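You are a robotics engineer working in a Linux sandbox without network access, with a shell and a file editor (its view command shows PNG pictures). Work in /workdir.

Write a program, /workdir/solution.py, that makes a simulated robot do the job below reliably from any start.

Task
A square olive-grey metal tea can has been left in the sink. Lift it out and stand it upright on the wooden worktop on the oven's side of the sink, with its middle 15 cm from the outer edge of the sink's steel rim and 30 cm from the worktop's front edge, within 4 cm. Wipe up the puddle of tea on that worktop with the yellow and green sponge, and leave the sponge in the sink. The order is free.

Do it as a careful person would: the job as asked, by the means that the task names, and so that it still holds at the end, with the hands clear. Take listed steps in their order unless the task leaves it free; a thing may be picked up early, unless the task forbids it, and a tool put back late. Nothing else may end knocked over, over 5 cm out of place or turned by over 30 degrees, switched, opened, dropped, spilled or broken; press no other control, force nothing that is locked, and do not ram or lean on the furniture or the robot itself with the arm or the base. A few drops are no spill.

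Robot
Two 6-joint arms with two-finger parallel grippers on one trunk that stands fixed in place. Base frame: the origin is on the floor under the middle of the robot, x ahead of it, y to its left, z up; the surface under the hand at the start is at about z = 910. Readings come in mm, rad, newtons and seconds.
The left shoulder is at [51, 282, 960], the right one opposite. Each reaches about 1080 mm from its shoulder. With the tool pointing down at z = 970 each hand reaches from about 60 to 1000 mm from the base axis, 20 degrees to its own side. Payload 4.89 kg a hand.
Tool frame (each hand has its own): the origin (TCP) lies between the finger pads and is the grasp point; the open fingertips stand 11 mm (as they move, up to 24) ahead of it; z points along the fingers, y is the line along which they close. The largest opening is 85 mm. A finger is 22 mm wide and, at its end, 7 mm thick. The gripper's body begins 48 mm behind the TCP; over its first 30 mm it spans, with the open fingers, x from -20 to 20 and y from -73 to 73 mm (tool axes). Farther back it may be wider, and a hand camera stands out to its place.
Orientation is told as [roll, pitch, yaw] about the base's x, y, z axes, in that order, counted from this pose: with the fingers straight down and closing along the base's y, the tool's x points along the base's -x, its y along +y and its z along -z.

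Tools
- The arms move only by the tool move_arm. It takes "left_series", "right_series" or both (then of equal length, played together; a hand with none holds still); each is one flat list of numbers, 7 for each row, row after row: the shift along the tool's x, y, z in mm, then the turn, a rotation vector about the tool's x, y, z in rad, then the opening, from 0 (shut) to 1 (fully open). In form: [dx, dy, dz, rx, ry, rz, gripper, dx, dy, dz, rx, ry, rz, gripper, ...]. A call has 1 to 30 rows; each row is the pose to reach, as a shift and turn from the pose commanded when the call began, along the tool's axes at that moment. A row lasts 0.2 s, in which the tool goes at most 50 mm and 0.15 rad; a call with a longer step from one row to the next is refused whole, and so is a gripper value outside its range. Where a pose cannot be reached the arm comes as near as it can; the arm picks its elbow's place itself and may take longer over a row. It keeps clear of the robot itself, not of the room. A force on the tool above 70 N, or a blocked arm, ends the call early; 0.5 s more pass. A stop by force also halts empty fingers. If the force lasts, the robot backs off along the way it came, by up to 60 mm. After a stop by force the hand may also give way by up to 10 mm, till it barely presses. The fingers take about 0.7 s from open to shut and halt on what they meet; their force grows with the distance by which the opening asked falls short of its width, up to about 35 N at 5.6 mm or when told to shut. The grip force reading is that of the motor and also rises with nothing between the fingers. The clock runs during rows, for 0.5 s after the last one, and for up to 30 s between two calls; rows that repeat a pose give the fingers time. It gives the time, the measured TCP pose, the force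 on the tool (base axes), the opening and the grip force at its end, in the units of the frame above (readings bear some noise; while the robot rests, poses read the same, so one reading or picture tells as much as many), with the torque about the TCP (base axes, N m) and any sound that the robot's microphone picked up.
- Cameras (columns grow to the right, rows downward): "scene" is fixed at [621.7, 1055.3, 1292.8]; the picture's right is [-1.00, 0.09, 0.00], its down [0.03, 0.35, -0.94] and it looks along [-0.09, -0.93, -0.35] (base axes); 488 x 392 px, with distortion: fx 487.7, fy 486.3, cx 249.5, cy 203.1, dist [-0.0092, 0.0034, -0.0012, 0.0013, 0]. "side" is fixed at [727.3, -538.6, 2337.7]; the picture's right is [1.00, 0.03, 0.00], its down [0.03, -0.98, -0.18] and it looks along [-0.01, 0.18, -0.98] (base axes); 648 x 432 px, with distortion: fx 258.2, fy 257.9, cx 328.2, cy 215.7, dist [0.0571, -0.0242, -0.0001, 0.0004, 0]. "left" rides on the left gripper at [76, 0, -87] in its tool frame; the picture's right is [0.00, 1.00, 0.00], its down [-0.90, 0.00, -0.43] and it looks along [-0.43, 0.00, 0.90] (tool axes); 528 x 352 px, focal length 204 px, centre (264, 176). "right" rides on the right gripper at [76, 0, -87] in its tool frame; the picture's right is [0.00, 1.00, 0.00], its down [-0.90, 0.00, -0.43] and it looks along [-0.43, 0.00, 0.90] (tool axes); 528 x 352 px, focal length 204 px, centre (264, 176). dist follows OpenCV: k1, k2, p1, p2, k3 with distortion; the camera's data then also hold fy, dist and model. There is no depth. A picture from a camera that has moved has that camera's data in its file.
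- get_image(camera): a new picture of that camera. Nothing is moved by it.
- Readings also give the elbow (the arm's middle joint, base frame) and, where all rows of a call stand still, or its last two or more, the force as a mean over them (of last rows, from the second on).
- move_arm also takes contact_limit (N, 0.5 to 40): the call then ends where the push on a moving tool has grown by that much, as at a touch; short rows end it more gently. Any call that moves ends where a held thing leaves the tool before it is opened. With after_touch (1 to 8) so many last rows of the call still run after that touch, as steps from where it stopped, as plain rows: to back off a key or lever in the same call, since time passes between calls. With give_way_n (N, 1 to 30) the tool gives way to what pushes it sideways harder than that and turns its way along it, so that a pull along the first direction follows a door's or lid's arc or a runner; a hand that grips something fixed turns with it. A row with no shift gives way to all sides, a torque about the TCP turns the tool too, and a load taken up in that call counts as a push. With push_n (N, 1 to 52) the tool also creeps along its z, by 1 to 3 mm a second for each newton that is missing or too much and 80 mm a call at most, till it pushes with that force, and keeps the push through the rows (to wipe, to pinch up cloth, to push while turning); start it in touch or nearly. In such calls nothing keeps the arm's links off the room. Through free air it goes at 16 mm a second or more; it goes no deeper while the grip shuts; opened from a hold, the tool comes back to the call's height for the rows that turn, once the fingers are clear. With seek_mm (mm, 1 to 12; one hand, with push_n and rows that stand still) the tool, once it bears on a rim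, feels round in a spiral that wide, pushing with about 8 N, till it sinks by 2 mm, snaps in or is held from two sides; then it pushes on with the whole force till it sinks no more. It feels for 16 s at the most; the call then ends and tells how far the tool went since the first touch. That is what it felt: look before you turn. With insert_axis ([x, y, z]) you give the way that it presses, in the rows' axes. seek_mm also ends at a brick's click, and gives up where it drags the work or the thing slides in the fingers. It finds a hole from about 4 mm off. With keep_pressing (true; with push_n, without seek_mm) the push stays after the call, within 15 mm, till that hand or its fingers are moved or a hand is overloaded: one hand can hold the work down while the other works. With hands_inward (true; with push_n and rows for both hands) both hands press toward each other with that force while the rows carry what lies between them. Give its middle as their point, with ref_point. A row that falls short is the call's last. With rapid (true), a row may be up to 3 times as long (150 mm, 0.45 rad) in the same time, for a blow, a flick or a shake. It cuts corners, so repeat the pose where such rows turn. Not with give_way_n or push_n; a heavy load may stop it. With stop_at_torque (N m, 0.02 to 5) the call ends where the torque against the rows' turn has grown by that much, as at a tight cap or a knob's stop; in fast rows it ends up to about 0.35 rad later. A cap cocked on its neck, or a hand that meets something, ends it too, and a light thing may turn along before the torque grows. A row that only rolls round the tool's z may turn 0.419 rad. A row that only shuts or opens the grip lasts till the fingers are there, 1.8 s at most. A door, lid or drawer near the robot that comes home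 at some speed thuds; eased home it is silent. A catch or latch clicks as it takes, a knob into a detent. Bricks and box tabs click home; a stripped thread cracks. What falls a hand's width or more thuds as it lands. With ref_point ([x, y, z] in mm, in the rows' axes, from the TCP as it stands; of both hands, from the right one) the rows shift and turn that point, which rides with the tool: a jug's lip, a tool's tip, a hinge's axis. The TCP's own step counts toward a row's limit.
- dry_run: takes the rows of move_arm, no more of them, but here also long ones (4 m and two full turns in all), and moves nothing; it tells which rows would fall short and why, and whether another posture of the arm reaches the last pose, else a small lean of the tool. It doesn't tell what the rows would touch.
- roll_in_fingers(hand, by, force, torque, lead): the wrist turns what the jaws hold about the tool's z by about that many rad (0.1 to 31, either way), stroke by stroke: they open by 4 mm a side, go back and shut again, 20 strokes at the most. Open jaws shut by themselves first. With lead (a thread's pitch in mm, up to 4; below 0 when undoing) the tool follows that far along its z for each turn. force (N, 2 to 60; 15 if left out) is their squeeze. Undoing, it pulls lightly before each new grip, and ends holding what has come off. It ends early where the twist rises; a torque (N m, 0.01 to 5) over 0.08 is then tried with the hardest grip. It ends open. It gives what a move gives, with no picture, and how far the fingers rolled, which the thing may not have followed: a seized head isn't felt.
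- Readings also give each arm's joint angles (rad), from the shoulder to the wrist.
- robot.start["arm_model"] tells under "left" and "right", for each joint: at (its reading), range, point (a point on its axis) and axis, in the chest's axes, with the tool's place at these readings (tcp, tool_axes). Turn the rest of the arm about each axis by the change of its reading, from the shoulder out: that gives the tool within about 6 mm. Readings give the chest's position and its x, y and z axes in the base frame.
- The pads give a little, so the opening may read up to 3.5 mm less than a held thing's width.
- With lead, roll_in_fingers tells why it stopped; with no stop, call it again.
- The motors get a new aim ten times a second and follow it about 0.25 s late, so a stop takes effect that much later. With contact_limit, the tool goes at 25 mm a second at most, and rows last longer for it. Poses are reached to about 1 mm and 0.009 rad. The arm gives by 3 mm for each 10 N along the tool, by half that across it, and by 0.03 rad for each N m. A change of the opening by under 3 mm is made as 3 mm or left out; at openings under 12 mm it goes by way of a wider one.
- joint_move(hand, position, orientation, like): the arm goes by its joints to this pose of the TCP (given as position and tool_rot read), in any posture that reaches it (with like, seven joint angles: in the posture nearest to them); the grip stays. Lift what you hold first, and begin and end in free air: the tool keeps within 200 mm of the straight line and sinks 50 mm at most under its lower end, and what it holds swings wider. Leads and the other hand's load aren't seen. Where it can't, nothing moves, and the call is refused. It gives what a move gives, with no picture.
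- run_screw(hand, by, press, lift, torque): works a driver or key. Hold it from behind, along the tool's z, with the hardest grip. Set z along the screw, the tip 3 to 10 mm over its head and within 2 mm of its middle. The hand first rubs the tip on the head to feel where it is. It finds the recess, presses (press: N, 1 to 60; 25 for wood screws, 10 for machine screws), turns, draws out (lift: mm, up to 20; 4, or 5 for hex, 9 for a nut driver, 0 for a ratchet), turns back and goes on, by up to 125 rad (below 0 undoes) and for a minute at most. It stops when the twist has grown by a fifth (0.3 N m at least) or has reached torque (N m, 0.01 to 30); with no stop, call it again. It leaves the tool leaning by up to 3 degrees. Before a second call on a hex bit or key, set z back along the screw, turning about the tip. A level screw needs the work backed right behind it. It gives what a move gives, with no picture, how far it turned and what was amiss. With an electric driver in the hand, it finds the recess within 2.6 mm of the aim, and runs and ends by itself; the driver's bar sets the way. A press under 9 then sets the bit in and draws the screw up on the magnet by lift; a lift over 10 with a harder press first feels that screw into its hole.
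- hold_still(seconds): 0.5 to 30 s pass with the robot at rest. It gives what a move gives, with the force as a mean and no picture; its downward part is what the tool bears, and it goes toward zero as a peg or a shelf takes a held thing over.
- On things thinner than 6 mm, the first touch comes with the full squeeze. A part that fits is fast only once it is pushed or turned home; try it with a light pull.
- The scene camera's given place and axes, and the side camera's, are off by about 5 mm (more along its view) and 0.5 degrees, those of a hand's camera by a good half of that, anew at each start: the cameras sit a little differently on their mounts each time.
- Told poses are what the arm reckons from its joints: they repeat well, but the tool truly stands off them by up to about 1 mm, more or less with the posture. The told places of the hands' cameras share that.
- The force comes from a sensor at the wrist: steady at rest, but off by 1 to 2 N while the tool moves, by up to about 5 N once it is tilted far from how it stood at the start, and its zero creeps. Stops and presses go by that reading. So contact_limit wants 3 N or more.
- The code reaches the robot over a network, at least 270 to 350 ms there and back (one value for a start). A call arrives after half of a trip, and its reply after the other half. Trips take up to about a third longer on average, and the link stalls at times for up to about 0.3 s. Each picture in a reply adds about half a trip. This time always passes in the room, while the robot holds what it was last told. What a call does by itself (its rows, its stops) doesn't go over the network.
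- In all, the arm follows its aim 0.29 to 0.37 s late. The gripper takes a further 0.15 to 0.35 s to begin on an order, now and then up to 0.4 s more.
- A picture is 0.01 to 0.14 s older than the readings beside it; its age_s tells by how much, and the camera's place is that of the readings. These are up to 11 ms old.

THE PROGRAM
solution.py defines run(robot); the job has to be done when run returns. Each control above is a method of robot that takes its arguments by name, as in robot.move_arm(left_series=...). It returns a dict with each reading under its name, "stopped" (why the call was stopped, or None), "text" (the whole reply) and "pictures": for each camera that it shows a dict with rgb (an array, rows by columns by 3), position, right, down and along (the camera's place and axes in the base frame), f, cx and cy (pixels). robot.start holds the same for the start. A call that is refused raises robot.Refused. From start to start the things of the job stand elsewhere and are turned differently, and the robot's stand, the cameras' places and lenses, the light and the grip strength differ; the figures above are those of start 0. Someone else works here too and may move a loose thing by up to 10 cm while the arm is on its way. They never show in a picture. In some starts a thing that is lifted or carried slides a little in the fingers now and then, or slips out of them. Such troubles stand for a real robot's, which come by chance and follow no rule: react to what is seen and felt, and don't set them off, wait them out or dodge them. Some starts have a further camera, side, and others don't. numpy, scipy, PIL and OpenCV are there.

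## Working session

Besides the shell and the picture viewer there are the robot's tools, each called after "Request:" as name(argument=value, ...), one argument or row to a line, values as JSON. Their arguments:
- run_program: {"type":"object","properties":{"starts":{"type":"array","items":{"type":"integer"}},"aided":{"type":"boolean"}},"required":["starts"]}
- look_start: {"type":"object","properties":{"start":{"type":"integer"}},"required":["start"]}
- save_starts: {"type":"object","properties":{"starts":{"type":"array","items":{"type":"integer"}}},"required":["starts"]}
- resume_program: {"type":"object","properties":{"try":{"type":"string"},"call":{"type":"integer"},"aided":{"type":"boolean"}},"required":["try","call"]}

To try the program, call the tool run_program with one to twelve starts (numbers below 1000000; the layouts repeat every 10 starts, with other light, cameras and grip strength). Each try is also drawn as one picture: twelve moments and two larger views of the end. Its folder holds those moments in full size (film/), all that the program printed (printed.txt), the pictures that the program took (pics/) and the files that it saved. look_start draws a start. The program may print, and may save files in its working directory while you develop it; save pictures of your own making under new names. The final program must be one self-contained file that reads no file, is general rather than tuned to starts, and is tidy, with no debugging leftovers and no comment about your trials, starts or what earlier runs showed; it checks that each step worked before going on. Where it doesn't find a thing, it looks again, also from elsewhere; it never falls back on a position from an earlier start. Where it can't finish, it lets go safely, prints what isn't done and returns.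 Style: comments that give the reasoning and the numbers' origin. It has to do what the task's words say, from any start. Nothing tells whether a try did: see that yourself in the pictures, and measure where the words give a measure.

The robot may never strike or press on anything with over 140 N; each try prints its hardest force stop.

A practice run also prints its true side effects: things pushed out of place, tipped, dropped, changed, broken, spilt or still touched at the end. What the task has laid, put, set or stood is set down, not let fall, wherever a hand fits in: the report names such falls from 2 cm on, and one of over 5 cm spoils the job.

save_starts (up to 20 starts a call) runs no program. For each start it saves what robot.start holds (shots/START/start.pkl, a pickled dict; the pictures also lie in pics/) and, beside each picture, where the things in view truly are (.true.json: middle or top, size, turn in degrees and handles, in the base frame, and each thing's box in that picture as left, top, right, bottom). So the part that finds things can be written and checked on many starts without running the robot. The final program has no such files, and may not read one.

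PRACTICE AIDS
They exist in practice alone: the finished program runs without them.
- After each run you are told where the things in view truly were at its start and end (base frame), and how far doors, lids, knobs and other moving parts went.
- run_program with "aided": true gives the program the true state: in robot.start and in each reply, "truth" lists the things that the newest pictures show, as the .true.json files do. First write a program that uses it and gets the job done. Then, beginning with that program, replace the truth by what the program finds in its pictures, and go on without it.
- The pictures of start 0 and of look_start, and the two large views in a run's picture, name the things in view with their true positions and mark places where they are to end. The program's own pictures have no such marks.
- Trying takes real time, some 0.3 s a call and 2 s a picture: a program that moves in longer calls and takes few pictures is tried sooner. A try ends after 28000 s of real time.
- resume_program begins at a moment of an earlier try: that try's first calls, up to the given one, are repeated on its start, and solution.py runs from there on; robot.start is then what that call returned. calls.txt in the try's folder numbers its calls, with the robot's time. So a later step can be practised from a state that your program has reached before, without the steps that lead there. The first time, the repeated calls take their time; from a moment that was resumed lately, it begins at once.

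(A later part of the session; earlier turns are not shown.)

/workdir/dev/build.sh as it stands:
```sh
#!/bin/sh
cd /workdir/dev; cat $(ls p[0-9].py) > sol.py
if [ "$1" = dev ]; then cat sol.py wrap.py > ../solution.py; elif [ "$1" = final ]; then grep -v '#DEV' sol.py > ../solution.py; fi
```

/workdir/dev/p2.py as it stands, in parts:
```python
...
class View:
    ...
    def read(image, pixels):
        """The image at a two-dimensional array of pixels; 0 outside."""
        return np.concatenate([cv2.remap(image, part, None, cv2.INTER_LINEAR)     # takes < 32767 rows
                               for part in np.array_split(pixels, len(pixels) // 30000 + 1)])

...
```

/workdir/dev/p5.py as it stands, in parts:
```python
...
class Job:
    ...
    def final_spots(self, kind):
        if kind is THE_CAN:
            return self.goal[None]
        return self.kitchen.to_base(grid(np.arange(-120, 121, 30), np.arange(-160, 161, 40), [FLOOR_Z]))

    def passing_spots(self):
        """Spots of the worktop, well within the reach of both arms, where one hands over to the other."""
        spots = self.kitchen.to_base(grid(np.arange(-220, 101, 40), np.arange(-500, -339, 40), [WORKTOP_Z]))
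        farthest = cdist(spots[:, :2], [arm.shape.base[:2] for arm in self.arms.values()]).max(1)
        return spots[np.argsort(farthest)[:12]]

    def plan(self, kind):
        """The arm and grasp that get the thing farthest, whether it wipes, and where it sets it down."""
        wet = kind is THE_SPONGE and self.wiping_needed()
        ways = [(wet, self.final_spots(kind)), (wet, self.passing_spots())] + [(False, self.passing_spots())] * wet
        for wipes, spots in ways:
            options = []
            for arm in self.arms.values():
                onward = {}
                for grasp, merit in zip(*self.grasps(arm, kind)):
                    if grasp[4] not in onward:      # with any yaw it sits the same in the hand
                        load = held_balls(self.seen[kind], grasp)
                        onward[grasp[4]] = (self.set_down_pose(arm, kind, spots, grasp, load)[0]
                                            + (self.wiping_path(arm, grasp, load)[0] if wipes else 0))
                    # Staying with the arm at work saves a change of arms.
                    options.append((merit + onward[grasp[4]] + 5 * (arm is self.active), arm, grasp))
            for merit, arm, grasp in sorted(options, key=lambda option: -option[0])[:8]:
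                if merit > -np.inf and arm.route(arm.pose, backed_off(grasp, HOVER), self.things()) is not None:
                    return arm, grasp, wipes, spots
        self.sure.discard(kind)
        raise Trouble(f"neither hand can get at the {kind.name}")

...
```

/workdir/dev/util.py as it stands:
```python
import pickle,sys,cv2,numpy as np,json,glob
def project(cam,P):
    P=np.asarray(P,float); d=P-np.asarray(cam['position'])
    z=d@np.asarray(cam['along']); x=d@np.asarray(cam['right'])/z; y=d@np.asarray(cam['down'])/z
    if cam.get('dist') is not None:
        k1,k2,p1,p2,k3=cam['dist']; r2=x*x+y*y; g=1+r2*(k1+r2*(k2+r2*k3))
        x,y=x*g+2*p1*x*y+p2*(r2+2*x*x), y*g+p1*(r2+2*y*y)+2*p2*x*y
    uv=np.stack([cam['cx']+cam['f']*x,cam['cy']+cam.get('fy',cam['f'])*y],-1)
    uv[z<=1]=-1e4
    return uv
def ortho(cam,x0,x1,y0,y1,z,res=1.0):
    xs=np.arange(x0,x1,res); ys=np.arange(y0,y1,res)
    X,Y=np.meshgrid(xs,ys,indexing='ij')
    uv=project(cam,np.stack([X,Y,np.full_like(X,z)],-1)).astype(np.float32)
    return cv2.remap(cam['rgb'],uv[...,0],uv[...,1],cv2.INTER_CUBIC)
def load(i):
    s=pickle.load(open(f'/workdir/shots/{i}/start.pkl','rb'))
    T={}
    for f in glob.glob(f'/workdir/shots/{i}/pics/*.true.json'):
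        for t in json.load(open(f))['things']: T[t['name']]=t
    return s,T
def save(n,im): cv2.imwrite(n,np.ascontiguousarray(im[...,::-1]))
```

```bash
cd /workdir/dev; python - <<'EOF'
s=open('p5.py').read()
s=s.replace('''        ways = [(wet, self.final_spots(kind)), (wet, self.passing_spots())] + [(False, self.passing_spots())] * wet
        for wipes, spots in ways:
''','''        ways = [(wet, self.final_spots(kind)), (wet, self.passing_spots()), (False, self.passing_spots())]
        for wipes, spots in ways if wet else ways[:2]:
''')
open('p5.py','w').write(s)
EOF
./build.sh dev; wc -l p?.py; export OMP_NUM_THREADS=1; python fake.py plain 3 10 > o.txt 2>&1 & timeout 500 python fake.py random 0 30; wait; cat o.txt
```

```text
   81 p0.py
  121 p1.py
  145 p2.py
  165 p3.py
  218 p4.py
  384 p5.py
 1114 total
0 [706. 350.] [107.  37.] 23 [ -43. -374.] 48 calls 129s cpu 11 ['sponge:r0', 'can:l-30'] The job is done. | 
1 [691. 400.] [-93. 157.] 35 [ -89. -430.] 49 calls 133s cpu 11 ['sponge:r-10', 'can:l-10'] The job is done. | 
2 [ 661. -300.] [  82. -143.] 61 [  27. -762.] 46 calls 123s cpu 6 ['sponge:r-30', 'can:r0'] The job is done. | 
3 [640. 250.] [78. 29.] 38 [ -85. -611.] 51 calls 134s cpu 10 ['sponge:r0', 'can:l-20'] The can is 10 mm from where it was expected. | The job is done. | 
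4 [743. 450.] [-32. 106.] 70 [  81. -577.] 50 calls 132s cpu 8 ['sponge:l-30', 'can:l0'] The job is done. | 
5 [ 727. -300.] [  4. -75.] 22 [-104. -648.] 44 calls 116s cpu 5 ['sponge:r0', 'can:r0'] The job is done. | 
6 [695. 350.] [-34. -44.] 36 [ -10. -509.] 48 calls 127s cpu 8 ['sponge:l-10', 'can:l0'] The job is done. | 
7 [705. 400.] [ 72. -96.] 30 [  82. -857.] 49 calls 138s cpu 6 ['sponge:r0', 'can:l-10'] The job is done. | 
8 [669. 250.] [-47. 101.] 79 [-101. -632.] 46 calls 122s cpu 9 ['sponge:r0', 'can:r-20'] The job is done. | 
9 [734. 450.] [27. 97.] 17 [  98. -413.] 48 calls 131s cpu 10 ['sponge:l-10', 'can:l0'] The job is done. | 
10 [745. 250.] [  85. -123.] 26 [-198. -502.] 47 calls 124s cpu 10 ['sponge:r0', 'can:r-20'] The job is done. | 
11 [645. 400.] [ 111. -150.] 52 [ 110. -537.] 48 calls 129s cpu 7 ['sponge:r0', 'can:l-20'] The job is done. | 
12 [660. 450.] [ -81. -112.] 50 [-162. -511.] 47 calls 129s cpu 7 ['sponge:l0', 'can:l0'] The job is done. | 
13 [734. 400.] [ 81. -83.] 31 [ 110. -541.] 48 calls 128s cpu 6 ['sponge:l-30', 'can:l-10'] The job is done. | 
14 [730. 350.] [ 53. 126.] 77 [ -42. -464.] 48 calls 131s cpu 7 ['sponge:r0', 'can:l0'] The job is done. | 
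15 [713. 400.] [ -40. -159.] 49 [-194. -486.] 49 calls 129s cpu 8 ['sponge:l0', 'can:l20'] The job is done. | 
16 [698. 400.] [-106.  -53.] 69 [-242. -405.] 50 calls 134s cpu 7 ['sponge:l0', 'can:l-10'] The job is done. | 
17 [ 731. -300.] [ 15. -46.] 86 [-103. -637.] 46 calls 121s cpu 4 ['sponge:r0', 'can:r-10'] The job is done. | 
18 [678. 250.] [ -57. -146.] 29 [ -36. -525.] 47 calls 126s cpu 7 ['sponge:r0', 'can:r-10'] The job is done. | 
19 [680. 300.] [ -59. -154.] 35 [  23. -454.] 48 calls 127s cpu 6 ['sponge:r10', 'can:r-10'] The job is done. | 
20 [664. 250.] [-98.   8.] 74 [-223. -809.] 48 calls 132s cpu 5 ['sponge:r0', 'can:r-10'] The job is done. | 
21 [724. 300.] [  55. -144.] 73 [ 123. -640.] 47 calls 130s cpu 5 ['sponge:r-10', 'can:r-10'] The job is done. | 
22 [674. 350.] [-107.   54.] 4 [ 125. -417.] 48 calls 131s cpu 7 ['sponge:r-10', 'can:l20'] The job is done. | 
23 [713. 300.] [ -97. -135.] 82 [  74. -755.] 50 calls 138s cpu 5 ['sponge:r10', 'can:r0'] The job is done. | 
24 [670. 400.] [19.  2.] 46 [ -34. -405.] 48 calls 131s cpu 8 ['sponge:r0', 'can:l-20'] The job is done. | 
25 [649. 450.] [-74. -46.] 1 [-177. -345.] 48 calls 129s cpu 8 ['sponge:l0', 'can:l0'] The job is done. | 
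26 [689. 350.] [-112.   75.] 56 [ -42. -530.] 48 calls 134s cpu 8 ['sponge:r0', 'can:l-10'] The job is done. | 
27 [714. 250.] [-98. -62.] 13 [  50. -855.] 47 calls 134s cpu 5 ['sponge:r0', 'can:r-10'] The job is done. | 
28 [732. 250.] [  69. -164.] 20 [-125. -404.] 47 calls 129s cpu 8 ['sponge:r0', 'can:l-40'] The job is done. | 
29 [636. 350.] [  5. -82.] 52 [-242. -655.] 46 calls 120s cpu 8 ['sponge:r10', 'can:r-10'] The job is done. | 
3 58 calls 154s cpu 14 ['sponge:r0', 'sponge:l0', 'can:l-20'] The job is done. | 
4 48 calls 128s cpu 9 ['sponge:r10', 'can:l-10'] The job is done. | 
5 48 calls 128s cpu 9 ['sponge:l-20', 'can:l-10'] The job is done. | 
6 49 calls 131s cpu 6 ['sponge:r10', 'can:l-10'] The job is done. | 
7 48 calls 124s cpu 6 ['sponge:r0', 'can:r-20'] The job is done. | 
8 46 calls 119s cpu 5 ['sponge:r-20', 'can:r30'] The job is done. | 
9 48 calls 132s cpu 6 ['sponge:r0', 'can:l-30'] The job is done. | 
```

Request:
run_program(
  starts=[60,61,62,63,64,65,66,67,68,69],
)

```text
start 60: the program ran to its end; ended at 151 s after 62 calls; force stops 0; side effects: none; picture: runs/007_start60/film.png
truly, at the start (base frame, mm): olive tea tin middle [578.0, 302.0, 787.0], turned 177.0 degrees; right kitchen unit worktop top [638.0, -547.0, 910.0], turned -90.0 degrees; sponge middle [624.0, -180.0, 926.0]; sink bowl inside top [643.0, 350.0, 740.0], turned -90.0 degrees; tap spout middle [800.0, 350.0, 1182.0], turned to 0.0 degrees (shut 0.0, open 60.0); oven mode dial middle [315.0, -145.0, 806.0], turned to 0.0 degrees (shut 0.0, open 270.0); tap lever middle [878.0, 290.0, 982.0], turned to -0.0 degrees (shut 0.0, open 40.0)
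truly, at the end (base frame, mm): olive tea tin middle [629.0, -74.0, 957.0], turned -179.0 degrees; right kitchen unit worktop top [638.0, -547.0, 910.0], turned -90.0 degrees; sponge middle [736.0, 466.0, 756.0]; sink bowl inside top [643.0, 350.0, 740.0], turned -90.0 degrees; oven temperature dial middle [315.0, -485.0, 806.0], turned to 0.0 degrees (shut 0.0, open 260.0); tea towel middle [500.0, -682.0, 913.0], its own corners [[667.0, -796.0, 911.0], [665.0, -791.0, 913.0], [658.0, -792.0, 914.0], [654.0, -792.0, 916.0]], 26% lying open; bar of soap middle [510.0, 760.0, 925.0], turned 100.0 degrees
truly, parts that move: tap spout turns from 0 (shut) to 60 (open) degrees: 0 at the start, 0 to 0 on the way, 0 at the end; oven mode dial turns from 0 (shut) to 270 (open) degrees: 0 at the start, 0 to 0 on the way, 0 at the end; tap lever turns from 0 (shut) to 40 (open) degrees: -0 at the start, -0 to -0 on the way, -0 at the end; oven temperature dial turns from 0 (shut) to 260 (open) degrees: 0 at the start, 0 to 0 on the way, 0 at the end; oven door turns from 0 (shut) to 88 (open) degrees: -0 at the start, -0 to -0 on the way, -0 at the end; right kitchen unit sink cupboard door turns from 0 (shut) to 94 (open) degrees: 0 at the start, 0 to 0 on the way, 0 at the end
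The job is done.
calls 62 t 150.9 cpu 16 wipes 1 goal [629. -71. 910.] sinkq 0.28

start 61: the program ran to its end; ended at 179 s after 79 calls; force stops 0; side effects: none; picture: runs/007_start61/film.png
truly, at the start (base frame, mm): olive tea tin middle [636.0, 400.0, 787.0], turned 111.0 degrees; right kitchen unit worktop top [688.0, -547.0, 910.0], turned -90.0 degrees; sponge middle [660.0, -503.0, 926.0]; sink bowl inside top [693.0, 350.0, 740.0], turned -90.0 degrees; oven mode dial middle [365.0, -145.0, 806.0], turned to 0.0 degrees (shut 0.0, open 270.0); oven temperature dial middle [365.0, -485.0, 806.0], turned to 0.0 degrees (shut 0.0, open 260.0); tap spout middle [850.0, 350.0, 1182.0], turned to 0.0 degrees (shut 0.0, open 60.0)
truly, at the end (base frame, mm): olive tea tin middle [680.0, -70.0, 957.0], turned 104.0 degrees; right kitchen unit worktop top [688.0, -547.0, 910.0], turned -90.0 degrees; sponge middle [662.0, 230.0, 756.0]; sink bowl inside top [693.0, 350.0, 740.0], turned -90.0 degrees; oven temperature dial middle [365.0, -485.0, 806.0], turned to 0.0 degrees (shut 0.0, open 260.0); tea towel middle [550.0, -682.0, 913.0], its own corners [[717.0, -796.0, 911.0], [715.0, -791.0, 913.0], [708.0, -792.0, 914.0], [704.0, -792.0, 916.0]], 26% lying open
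truly, parts that move: oven mode dial turns from 0 (shut) to 270 (open) degrees: 0 at the start, 0 to 0 on the way, 0 at the end; oven temperature dial turns from 0 (shut) to 260 (open) degrees: 0 at the start, 0 to 0 on the way, 0 at the end; tap spout turns from 0 (shut) to 60 (open) degrees: 0 at the start, 0 to 0 on the way, 0 at the end; tap lever turns from 0 (shut) to 40 (open) degrees: -0 at the start, -0 to -0 on the way, -0 at the end; oven door turns from 0 (shut) to 88 (open) degrees: -0 at the start, -0 to -0 on the way, -0 at the end
The can is 89 mm from where it was expected.
Trouble: the left hand has lost what it held
The job is done.
calls 79 t 178.6 cpu 15 wipes 1 goal [679. -69. 910.] sinkq 0.27

start 62: the program ran to its end; ended at 171 s after 71 calls; force stops 0; side effects: none; picture: runs/007_start62/film.png
truly, at the start (base frame, mm): olive tea tin middle [606.0, 409.0, 787.0], turned 140.0 degrees; right kitchen unit worktop top [688.0, -547.0, 910.0], turned -90.0 degrees; sponge middle [757.0, -268.0, 926.0]; sink bowl inside top [693.0, 350.0, 740.0], turned -90.0 degrees; oven mode dial middle [365.0, -145.0, 806.0], turned to 0.0 degrees (shut 0.0, open 270.0); tap spout middle [850.0, 350.0, 1182.0], turned to 0.0 degrees (shut 0.0, open 60.0)
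truly, at the end (base frame, mm): olive tea tin middle [680.0, -72.0, 957.0], turned 135.0 degrees; right kitchen unit worktop top [688.0, -547.0, 910.0], turned -90.0 degrees; sponge middle [664.0, 227.0, 756.0]; sink bowl inside top [693.0, 350.0, 740.0], turned -90.0 degrees; oven temperature dial middle [365.0, -485.0, 806.0], turned to 0.0 degrees (shut 0.0, open 260.0); tea towel middle [550.0, -682.0, 913.0], its own corners [[717.0, -796.0, 911.0], [715.0, -791.0, 913.0], [708.0, -792.0, 914.0], [704.0, -792.0, 916.0]], 26% lying open
truly, parts that move: oven mode dial turns from 0 (shut) to 270 (open) degrees: 0 at the start, 0 to 0 on the way, 0 at the end; tap spout turns from 0 (shut) to 60 (open) degrees: 0 at the start, 0 to 0 on the way, 0 at the end; oven temperature dial turns from 0 (shut) to 260 (open) degrees: 0 at the start, 0 to 0 on the way, 0 at the end; tap lever turns from 0 (shut) to 40 (open) degrees: -0 at the start, -0 to -0 on the way, -0 at the end; oven door turns from 0 (shut) to 88 (open) degrees: -0 at the start, -0 to -0 on the way, -0 at the end
Trouble: the left hand has lost what it held
The job is done.
calls 71 t 171.2 cpu 17 wipes 1 goal [678. -72. 910.] sinkq 0.34

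start 63: the program ran to its end; ended at 174 s after 71 calls; force stops 0; side effects: none; picture: runs/007_start63/film.png
truly, at the start (base frame, mm): olive tea tin middle [632.0, 286.0, 787.0], turned 116.0 degrees; right kitchen unit worktop top [688.0, -447.0, 910.0], turned -90.0 degrees; sponge middle [617.0, -351.0, 926.0]; sink bowl inside top [693.0, 450.0, 740.0], turned -90.0 degrees; tap spout middle [850.0, 450.0, 1182.0], turned to 0.0 degrees (shut 0.0, open 60.0); oven mode dial middle [365.0, -45.0, 806.0], turned to 0.0 degrees (shut 0.0, open 270.0)
truly, at the end (base frame, mm): olive tea tin middle [679.0, 29.0, 957.0], turned 120.0 degrees; right kitchen unit worktop top [688.0, -447.0, 910.0], turned -90.0 degrees; sponge middle [630.0, 529.0, 756.0]; sink bowl inside top [693.0, 450.0, 740.0], turned -90.0 degrees; tea towel middle [550.0, -582.0, 913.0], its own corners [[717.0, -696.0, 911.0], [715.0, -691.0, 913.0], [708.0, -692.0, 914.0], [704.0, -692.0, 916.0]], 26% lying open; oven temperature dial middle [365.0, -385.0, 806.0], turned to 0.0 degrees (shut 0.0, open 260.0)
truly, parts that move: tap spout turns from 0 (shut) to 60 (open) degrees: 0 at the start, 0 to 0 on the way, 0 at the end; oven mode dial turns from 0 (shut) to 270 (open) degrees: 0 at the start, 0 to 0 on the way, 0 at the end; oven temperature dial turns from 0 (shut) to 260 (open) degrees: 0 at the start, 0 to 0 on the way, 0 at the end; tap lever turns from 0 (shut) to 40 (open) degrees: -0 at the start, -0 to -0 on the way, -0 at the end; oven door turns from 0 (shut) to 88 (open) degrees: -0 at the start, -0 to -0 on the way, -0 at the end; right kitchen unit sink cupboard door turns from 0 (shut) to 94 (open) degrees: 0 at the start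, 0 to 0 on the way, 0 at the end
The job is done.
calls 71 t 173.8 cpu 20 wipes 1 goal [678.  30. 910.] sinkq 0.25

start 64: the program ran to its end; ended at 153 s after 63 calls; force stops 0; side effects: none; picture: runs/007_start64/film.png
truly, at the start (base frame, mm): olive tea tin middle [669.0, 419.0, 787.0], turned 26.0 degrees; right kitchen unit worktop top [688.0, -497.0, 910.0], turned -90.0 degrees; sponge middle [444.0, -363.0, 926.0]; sink bowl inside top [693.0, 400.0, 740.0], turned -90.0 degrees; tap spout middle [850.0, 400.0, 1182.0], turned to 0.0 degrees (shut 0.0, open 60.0); oven mode dial middle [365.0, -95.0, 806.0], turned to 0.0 degrees (shut 0.0, open 270.0)
truly, at the end (base frame, mm): olive tea tin middle [681.0, -17.0, 957.0], turned 28.0 degrees; right kitchen unit worktop top [688.0, -497.0, 910.0], turned -90.0 degrees; sponge middle [626.0, 281.0, 756.0]; sink bowl inside top [693.0, 400.0, 740.0], turned -90.0 degrees; oven temperature dial middle [365.0, -435.0, 806.0], turned to 0.0 degrees (shut 0.0, open 260.0); tea towel middle [550.0, -632.0, 913.0], its own corners [[717.0, -746.0, 911.0], [715.0, -741.0, 913.0], [708.0, -742.0, 914.0], [704.0, -742.0, 916.0]], 26% lying open
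truly, parts that move: tap spout turns from 0 (shut) to 60 (open) degrees: 0 at the start, 0 to 0 on the way, 0 at the end; oven mode dial turns from 0 (shut) to 270 (open) degrees: 0 at the start, 0 to 0 on the way, 0 at the end; oven temperature dial turns from 0 (shut) to 260 (open) degrees: 0 at the start, 0 to 0 on the way, 0 at the end; tap lever turns from 0 (shut) to 40 (open) degrees: -0 at the start, -0 to -0 on the way, -0 at the end; oven door turns from 0 (shut) to 88 (open) degrees: -0 at the start, -0 to -0 on the way, -0 at the end; right kitchen unit sink cupboard door turns from 0 (shut) to 94 (open) degrees: 0 at the start, 0 to 0 on the way, 0 at the end
The can is 54 mm from where it was expected.
The job is done.
calls 63 t 153.1 cpu 16 wipes 1 goal [678. -18. 910.] sinkq 0.24

start 65: the program ran to its end; ended at 195 s after 76 calls; force stops 0; side effects: none; picture: runs/007_start65/film.png
truly, at the start (base frame, mm): olive tea tin middle [612.0, 251.0, 787.0], turned 105.0 degrees; right kitchen unit worktop top [688.0, -497.0, 910.0], turned -90.0 degrees; sponge middle [800.0, -153.0, 926.0]; sink bowl inside top [693.0, 400.0, 740.0], turned -90.0 degrees; tap spout middle [850.0, 400.0, 1182.0], turned to 0.0 degrees (shut 0.0, open 60.0); tap lever middle [928.0, 340.0, 982.0], turned to -0.0 degrees (shut 0.0, open 40.0); oven mode dial middle [365.0, -95.0, 806.0], turned to 0.0 degrees (shut 0.0, open 270.0)
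truly, at the end (base frame, mm): olive tea tin middle [680.0, -22.0, 957.0], turned 105.0 degrees; right kitchen unit worktop top [688.0, -497.0, 910.0], turned -90.0 degrees; sponge middle [631.0, 521.0, 756.0]; sink bowl inside top [693.0, 400.0, 740.0], turned -90.0 degrees; oven temperature dial middle [365.0, -435.0, 806.0], turned to 0.0 degrees (shut 0.0, open 260.0); tea towel middle [550.0, -632.0, 913.0], its own corners [[717.0, -746.0, 911.0], [715.0, -741.0, 913.0], [708.0, -742.0, 914.0], [704.0, -742.0, 916.0]], 26% lying open
truly, parts that move: tap spout turns from 0 (shut) to 60 (open) degrees: 0 at the start, 0 to 0 on the way, 0 at the end; tap lever turns from 0 (shut) to 40 (open) degrees: -0 at the start, -0 to -0 on the way, -0 at the end; oven mode dial turns from 0 (shut) to 270 (open) degrees: 0 at the start, 0 to 0 on the way, 0 at the end; oven temperature dial turns from 0 (shut) to 260 (open) degrees: 0 at the start, 0 to 0 on the way, 0 at the end; oven door turns from 0 (shut) to 88 (open) degrees: -0 at the start, -0 to -0 on the way, -0 at the end
Trouble: stopped in row 13 (left hand): the arm was blocked (forearm on something outside); the commanded pose is now the measured one
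The job is done.
calls 76 t 194.6 cpu 22 wipes 1 goal [678. -19. 910.] sinkq 0.28

start 66: the program ran to its end; ended at 152 s after 61 calls; force stops 0; side effects: none; picture: runs/007_start66/film.png
truly, at the start (base frame, mm): olive tea tin middle [844.0, 227.0, 787.0], turned 47.0 degrees; right kitchen unit worktop top [738.0, -547.0, 910.0], turned -90.0 degrees; sponge middle [816.0, -351.0, 926.0]; sink bowl inside top [743.0, 350.0, 740.0], turned -90.0 degrees; tap spout middle [900.0, 350.0, 1182.0], turned to 0.0 degrees (shut 0.0, open 60.0); oven mode dial middle [415.0, -145.0, 806.0], turned to 0.0 degrees (shut 0.0, open 270.0)
truly, at the end (base frame, mm): olive tea tin middle [731.0, -72.0, 957.0], turned 46.0 degrees; right kitchen unit worktop top [738.0, -547.0, 910.0], turned -90.0 degrees; sponge middle [652.0, 230.0, 756.0]; sink bowl inside top [743.0, 350.0, 740.0], turned -90.0 degrees; oven temperature dial middle [415.0, -485.0, 806.0], turned to 0.0 degrees (shut 0.0, open 260.0)
truly, parts that move: tap spout turns from 0 (shut) to 60 (open) degrees: 0 at the start, 0 to 0 on the way, 0 at the end; oven mode dial turns from 0 (shut) to 270 (open) degrees: 0 at the start, 0 to 0 on the way, 0 at the end; oven temperature dial turns from 0 (shut) to 260 (open) degrees: 0 at the start, 0 to 0 on the way, 0 at the end; tap lever turns from 0 (shut) to 40 (open) degrees: -0 at the start, -0 to -0 on the way, -0 at the end; oven door turns from 0 (shut) to 88 (open) degrees: -0 at the start, -0 to -0 on the way, -0 at the end; right kitchen unit sink cupboard door turns from 0 (shut) to 94 (open) degrees: 0 at the start, 0 to 0 on the way, 0 at the end
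The job is done.
calls 61 t 152.1 cpu 13 wipes 1 goal [730. -71. 910.] sinkq 0.29

start 67: the program ran to its end; ended at 140 s after 60 calls; force stops 0; side effects: none; picture: runs/007_start67/film.png
truly, at the start (base frame, mm): olive tea tin middle [685.0, 298.0, 787.0], turned -74.0 degrees; right kitchen unit worktop top [638.0, -597.0, 910.0], turned -90.0 degrees; sponge middle [593.0, -551.0, 926.0]; sink bowl inside top [643.0, 300.0, 740.0], turned -90.0 degrees; tap spout middle [800.0, 300.0, 1182.0], turned to 0.0 degrees (shut 0.0, open 60.0); tap lever middle [878.0, 240.0, 982.0], turned to -0.0 degrees (shut 0.0, open 40.0)
truly, at the end (base frame, mm): olive tea tin middle [633.0, -124.0, 957.0], turned -75.0 degrees; right kitchen unit worktop top [638.0, -597.0, 910.0], turned -90.0 degrees; sponge middle [581.0, 176.0, 756.0]; sink bowl inside top [643.0, 300.0, 740.0], turned -90.0 degrees; oven temperature dial middle [315.0, -535.0, 806.0], turned to 0.0 degrees (shut 0.0, open 260.0); bar of soap middle [510.0, 710.0, 925.0], turned 100.0 degrees; tea towel middle [500.0, -732.0, 913.0], its own corners [[667.0, -846.0, 911.0], [665.0, -841.0, 913.0], [658.0, -842.0, 914.0], [654.0, -842.0, 916.0]], 26% lying open
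truly, parts that move: tap spout turns from 0 (shut) to 60 (open) degrees: 0 at the start, 0 to 0 on the way, 0 at the end; tap lever turns from 0 (shut) to 40 (open) degrees: -0 at the start, -0 to -0 on the way, -0 at the end; oven temperature dial turns from 0 (shut) to 260 (open) degrees: 0 at the start, 0 to 0 on the way, 0 at the end; oven mode dial turns from 0 (shut) to 270 (open) degrees: 0 at the start, 0 to 0 on the way, 0 at the end; oven door turns from 0 (shut) to 88 (open) degrees: -0 at the start, -0 to -0 on the way, -0 at the end
The job is done.
calls 60 t 139.9 cpu 13 wipes 1 goal [ 629. -124.  910.] sinkq 0.29

start 68: the program ran to its end; ended at 134 s after 59 calls; force stops 0; side effects: none; picture: runs/007_start68/film.png
truly, at the start (base frame, mm): olive tea tin middle [616.0, -238.0, 787.0], turned 11.0 degrees; right kitchen unit worktop top [738.0, -1197.0, 910.0], turned -90.0 degrees; sponge middle [731.0, -1050.0, 926.0]; sink bowl inside top [743.0, -300.0, 740.0], turned -90.0 degrees; bar of soap middle [610.0, 110.0, 925.0], turned 100.0 degrees; oven mode dial middle [415.0, -795.0, 806.0], turned to 0.0 degrees (shut 0.0, open 270.0)
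truly, at the end (base frame, mm): olive tea tin middle [727.0, -720.0, 957.0], turned 45.0 degrees; right kitchen unit worktop top [738.0, -1197.0, 910.0], turned -90.0 degrees; sponge middle [775.0, -419.0, 756.0]; sink bowl inside top [743.0, -300.0, 740.0], turned -90.0 degrees; mug middle [570.0, 470.0, 957.0], turned 90.0 degrees
truly, parts that move: oven mode dial turns from 0 (shut) to 270 (open) degrees: 0 at the start, 0 to 0 on the way, 0 at the end; tap spout turns from 0 (shut) to 60 (open) degrees: 0 at the start, 0 to 0 on the way, 0 at the end; tap lever turns from 0 (shut) to 40 (open) degrees: -0 at the start, -0 to -0 on the way, -0 at the end; oven temperature dial turns from 0 (shut) to 260 (open) degrees: 0 at the start, 0 to 0 on the way, 0 at the end; oven door turns from 0 (shut) to 88 (open) degrees: -0 at the start, -0 to -0 on the way, -0 at the end; left kitchen unit sink cupboard door turns from 0 (shut) to 94 (open) degrees: 0 at the start, 0 to 0 on the way, 0 at the end
The job is done.
calls 59 t 134.0 cpu 12 wipes 1 goal [ 729. -718.  910.] sinkq 0.3

start 69: the program ran to its end; ended at 151 s after 60 calls; force stops 0; side effects: none; picture: runs/007_start69/film.png
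truly, at the start (base frame, mm): olive tea tin middle [862.0, 268.0, 787.0], turned -40.0 degrees; right kitchen unit worktop top [738.0, -597.0, 910.0], turned -90.0 degrees; sponge middle [589.0, -426.0, 926.0]; sink bowl inside top [743.0, 300.0, 740.0], turned -90.0 degrees; oven mode dial middle [415.0, -195.0, 806.0], turned to 0.0 degrees (shut 0.0, open 270.0)
truly, at the end (base frame, mm): olive tea tin middle [730.0, -122.0, 957.0], turned -45.0 degrees; right kitchen unit worktop top [738.0, -597.0, 910.0], turned -90.0 degrees; sponge middle [679.0, 179.0, 756.0]; sink bowl inside top [743.0, 300.0, 740.0], turned -90.0 degrees; oven temperature dial middle [415.0, -535.0, 806.0], turned to 0.0 degrees (shut 0.0, open 260.0)
truly, parts that move: oven mode dial turns from 0 (shut) to 270 (open) degrees: 0 at the start, 0 to 0 on the way, 0 at the end; oven temperature dial turns from 0 (shut) to 260 (open) degrees: 0 at the start, 0 to 0 on the way, 0 at the end; tap spout turns from 0 (shut) to 60 (open) degrees: 0 at the start, 0 to 0 on the way, 0 at the end; tap lever turns from 0 (shut) to 40 (open) degrees: -0 at the start, -0 to -0 on the way, -0 at the end; oven door turns from 0 (shut) to 88 (open) degrees: -0 at the start, -0 to -0 on the way, -0 at the end; right kitchen unit sink cupboard door turns from 0 (shut) to 94 (open) degrees: 0 at the start, 0 to 0 on the way, 0 at the end
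The job is done.
calls 60 t 150.5 cpu 15 wipes 1 goal [ 730. -122.  910.] sinkq 0.24
```

```bash
cd /workdir/runs; grep -n -B9 -A8 "^Trouble" 007_start65/log.txt | cut -c1-190; echo; grep -B5 -A12 "^Trouble" 007_start61/log.txt | cut -c1-230;  echo; grep -B5 -A10 "^Trouble" 007_start62/log.txt | cut -c1-230
```

```text
30-  #26 t72.5 left 4r [471.5, -256.8, 941.5] [0.0, -0.347, -1.044] F [-0.8, 2.5, 3.1] w 46.4 6.8  
31-  #27 t75.8 left 12r [597.8, -184.6, 941.6] [-0.002, -0.349, -1.045] F [-1.6, -0.3, 2.9] w 46.4 6.4  
32-  #28 t77.7 left 4r [599.1, -184.5, 980.0] [0.0, -0.347, -1.044] F [0.3, 1.2, -1.0] w 46.1 6.0  
33-  #29 t80.6 left 9r [565.3, -44.5, 1008.0] [0.0, -0.347, -0.496] F [0.4, 0.0, -0.3] w 46.1 5.5  
34-  #30 get_image {'camera': 'left'}
35-TEA 0  view 7
36-  #31 t84.9 left 11r [629.4, 217.9, 967.9] [0.003, -0.347, -0.525] F [0.1, 0.4, -0.4] w 46.1 5.7  
37-  #32 t88.3 left 12r [693.3, 480.6, 808.2] [0.003, -0.347, -0.525] F [0.3, 0.4, 0.0] w 45.4 5.5  
38-  #33 t92.5 left 14r [698.1, 483.2, 787.7] [0.017, -0.356, -0.529] F [0.5, 0.5, -0.6] w 46.1 6.1 stopped in row 13 (left hand): the arm was blocked (forearm on something outside); the com
39:Trouble: stopped in row 13 (left hand): the arm was blocked (forearm on something outside); the commanded pose is now the measured one
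40-  #34 t95.9 left 9r [627.5, 343.0, 967.1] [0.009, -0.356, -0.525] F [0.4, 0.8, -0.5] w 46.1 5.9  
41-  #35 t99.5 left 13r [473.9, 19.8, 978.5] [-0.002, -0.354, -0.527] F [0.6, 0.9, -0.3] w 45.4 5.3  
42-  #36 t102.8 left 14r [474.7, 20.0, 944.4] [-0.002, -0.354, -0.529] F [0.1, 0.8, 0.9] w 46.1 6.4 stopped in row 12 (left hand): the force on the tool changed by as much as was asked; the 
43-  #37 t104.5 left 1r [474.7, 20.3, 943.5] [-0.002, -0.354, -0.529] F [-0.1, 0.8, 0.0] w 85.1 0.0  
44-  #38 t106.8 left 6r [454.7, 30.8, 1004.6] [-0.002, -0.355, -0.527] F [0.3, 0.6, -0.1] w 85.1 0.1  
45-  #39 get_image {'camera': 'left'}
46-SIGHT sponge q0.75 ([475.5, 19.2, 926.0], 150) view 8
47-  #40 t114.4 left 4r [474.4, 19.1, 1004.1] [0.002, -0.004, -0.515] F [-0.3, -0.5, -0.2] w 85.1 0.1  

  #43 t104.3 left 11r [709.5, 349.5, 813.0] [0.0, -0.353, 0.386] F [-0.2, -0.1, -0.3] w 85.2 0.1  
  #44 t106.8 left 1r [709.3, 349.5, 813.2] [0.0, -0.353, 0.386] F [0.3, -0.3, 0.2] w 78.0 41.6  
  #45 t108.8 left 5r [709.5, 349.4, 852.6] [0.003, -0.346, 0.384] F [-0.1, -0.5, -1.0] w 78.0 41.5  
  #46 t110.8 left 10r [702.4, 273.8, 926.9] [0.004, -0.347, 0.386] F [0.2, -1.0, 0.4] w 34.5 1.8 stopped in row 6 (left hand): the held thing left the tool; the commanded pose is now the measured one 
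  #47 t112.7 left 0r [702.2, 273.7, 926.9] [0.002, -0.347, 0.386] F [0.3, -1.2, 0.4] w 0.0 22.5  
Trouble: the left hand has lost what it held
  #48 t114.6 left 1r [702.2, 273.7, 927.0] [0.002, -0.347, 0.386] F [0.4, -1.0, 0.0] w 85.2 0.1  
  #49 t116.8 left 6r [681.8, 265.5, 987.6] [0.002, -0.349, 0.386] F [0.8, -1.2, -0.7] w 85.2 0.1  
  #50 t118.8 left 5r [657.4, 249.9, 1050.7] [0.002, -0.002, 0.492] F [0.9, -0.6, 0.4] w 85.2 0.0  
  #51 get_image {'camera': 'left'}
  #52 t122.4 left 10r [675.2, 288.8, 997.5] [-0.003, 0.004, -0.511] F [0.5, 0.0, -0.4] w 85.2 0.0  
  #53 get_image {'camera': 'left'}
SIGHT can q0.52 ([746.5, 337.2, 787.5], 22) view 12
  #54 t125.9 left 6r [674.7, 288.8, 937.9] [0.0, -0.173, -0.063] F [1.0, -0.6, 1.1] w 85.2 0.0  
  #55 t128.1 left 6r [725.8, 328.5, 874.4] [-0.003, -0.351, 0.384] F [0.0, -0.9, 0.3] w 85.2 0.2  
  #56 get_image {'camera': 'left'}
SIGHT can q0.45 ([746.1, 336.1, 787.5], 21) view 13
  #57 t130.4 left 3r [730.3, 329.9, 859.5] [-0.004, -0.35, 0.375] F [0.5, -1.5, 0.4] w 85.2 0.2  

  #38 t97.7 left 3r [603.8, 409.2, 862.7] [0.002, 0.003, 2.405] F [0.0, 0.3, 0.5] w 85.3 0.1  
  #39 t100.8 left 11r [604.2, 409.2, 813.3] [0.002, 0.005, 2.405] F [-0.1, 0.0, 0.5] w 85.3 0.1  
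  #40 t103.0 left 1r [604.2, 409.2, 813.7] [0.004, 0.002, 2.405] F [0.0, -0.1, 0.7] w 78.5 23.2  
  #41 t105.0 left 5r [604.0, 409.4, 853.1] [-0.003, 0.0, 2.405] F [0.1, 0.3, -0.2] w 67.3 0.0 stopped in row 5 (left hand): the held thing left the tool; the commanded pose is now the measured one 
  #42 t106.8 left 0r [603.8, 409.1, 858.8] [-0.003, 0.0, 2.405] F [-3.7, -0.9, 14.1] w 0.0 12.9  
Trouble: the left hand has lost what it held
  #43 t109.3 left 1r [603.8, 409.2, 858.3] [-0.002, 0.0, 2.405] F [0.1, 0.1, 0.3] w 85.3 0.2  
  #44 t111.5 left 6r [603.9, 409.3, 918.2] [-0.002, 0.0, 2.405] F [0.2, 0.2, -0.4] w 85.3 0.1  
  #45 t115.8 left 17r [560.3, 385.4, 1050.5] [0.0, 0.0, 0.492] F [0.2, 0.0, -0.4] w 85.3 0.2  
  #46 get_image {'camera': 'left'}
  #47 t119.2 left 10r [560.2, 434.1, 1050.3] [-0.002, -0.002, -0.506] F [-0.2, -0.3, 0.1] w 85.3 0.0  
  #48 get_image {'camera': 'left'}
SIGHT can q0.63 ([613.6, 421.9, 787.5], 51) view 11
  #49 t123.9 left 13r [613.6, 421.9, 877.8] [-0.002, -0.002, 0.889] F [-0.2, 0.3, 0.6] w 85.3 0.1  
  #50 get_image {'camera': 'left'}
SIGHT can q0.50 ([613.6, 422.6, 787.5], 50) view 12
```

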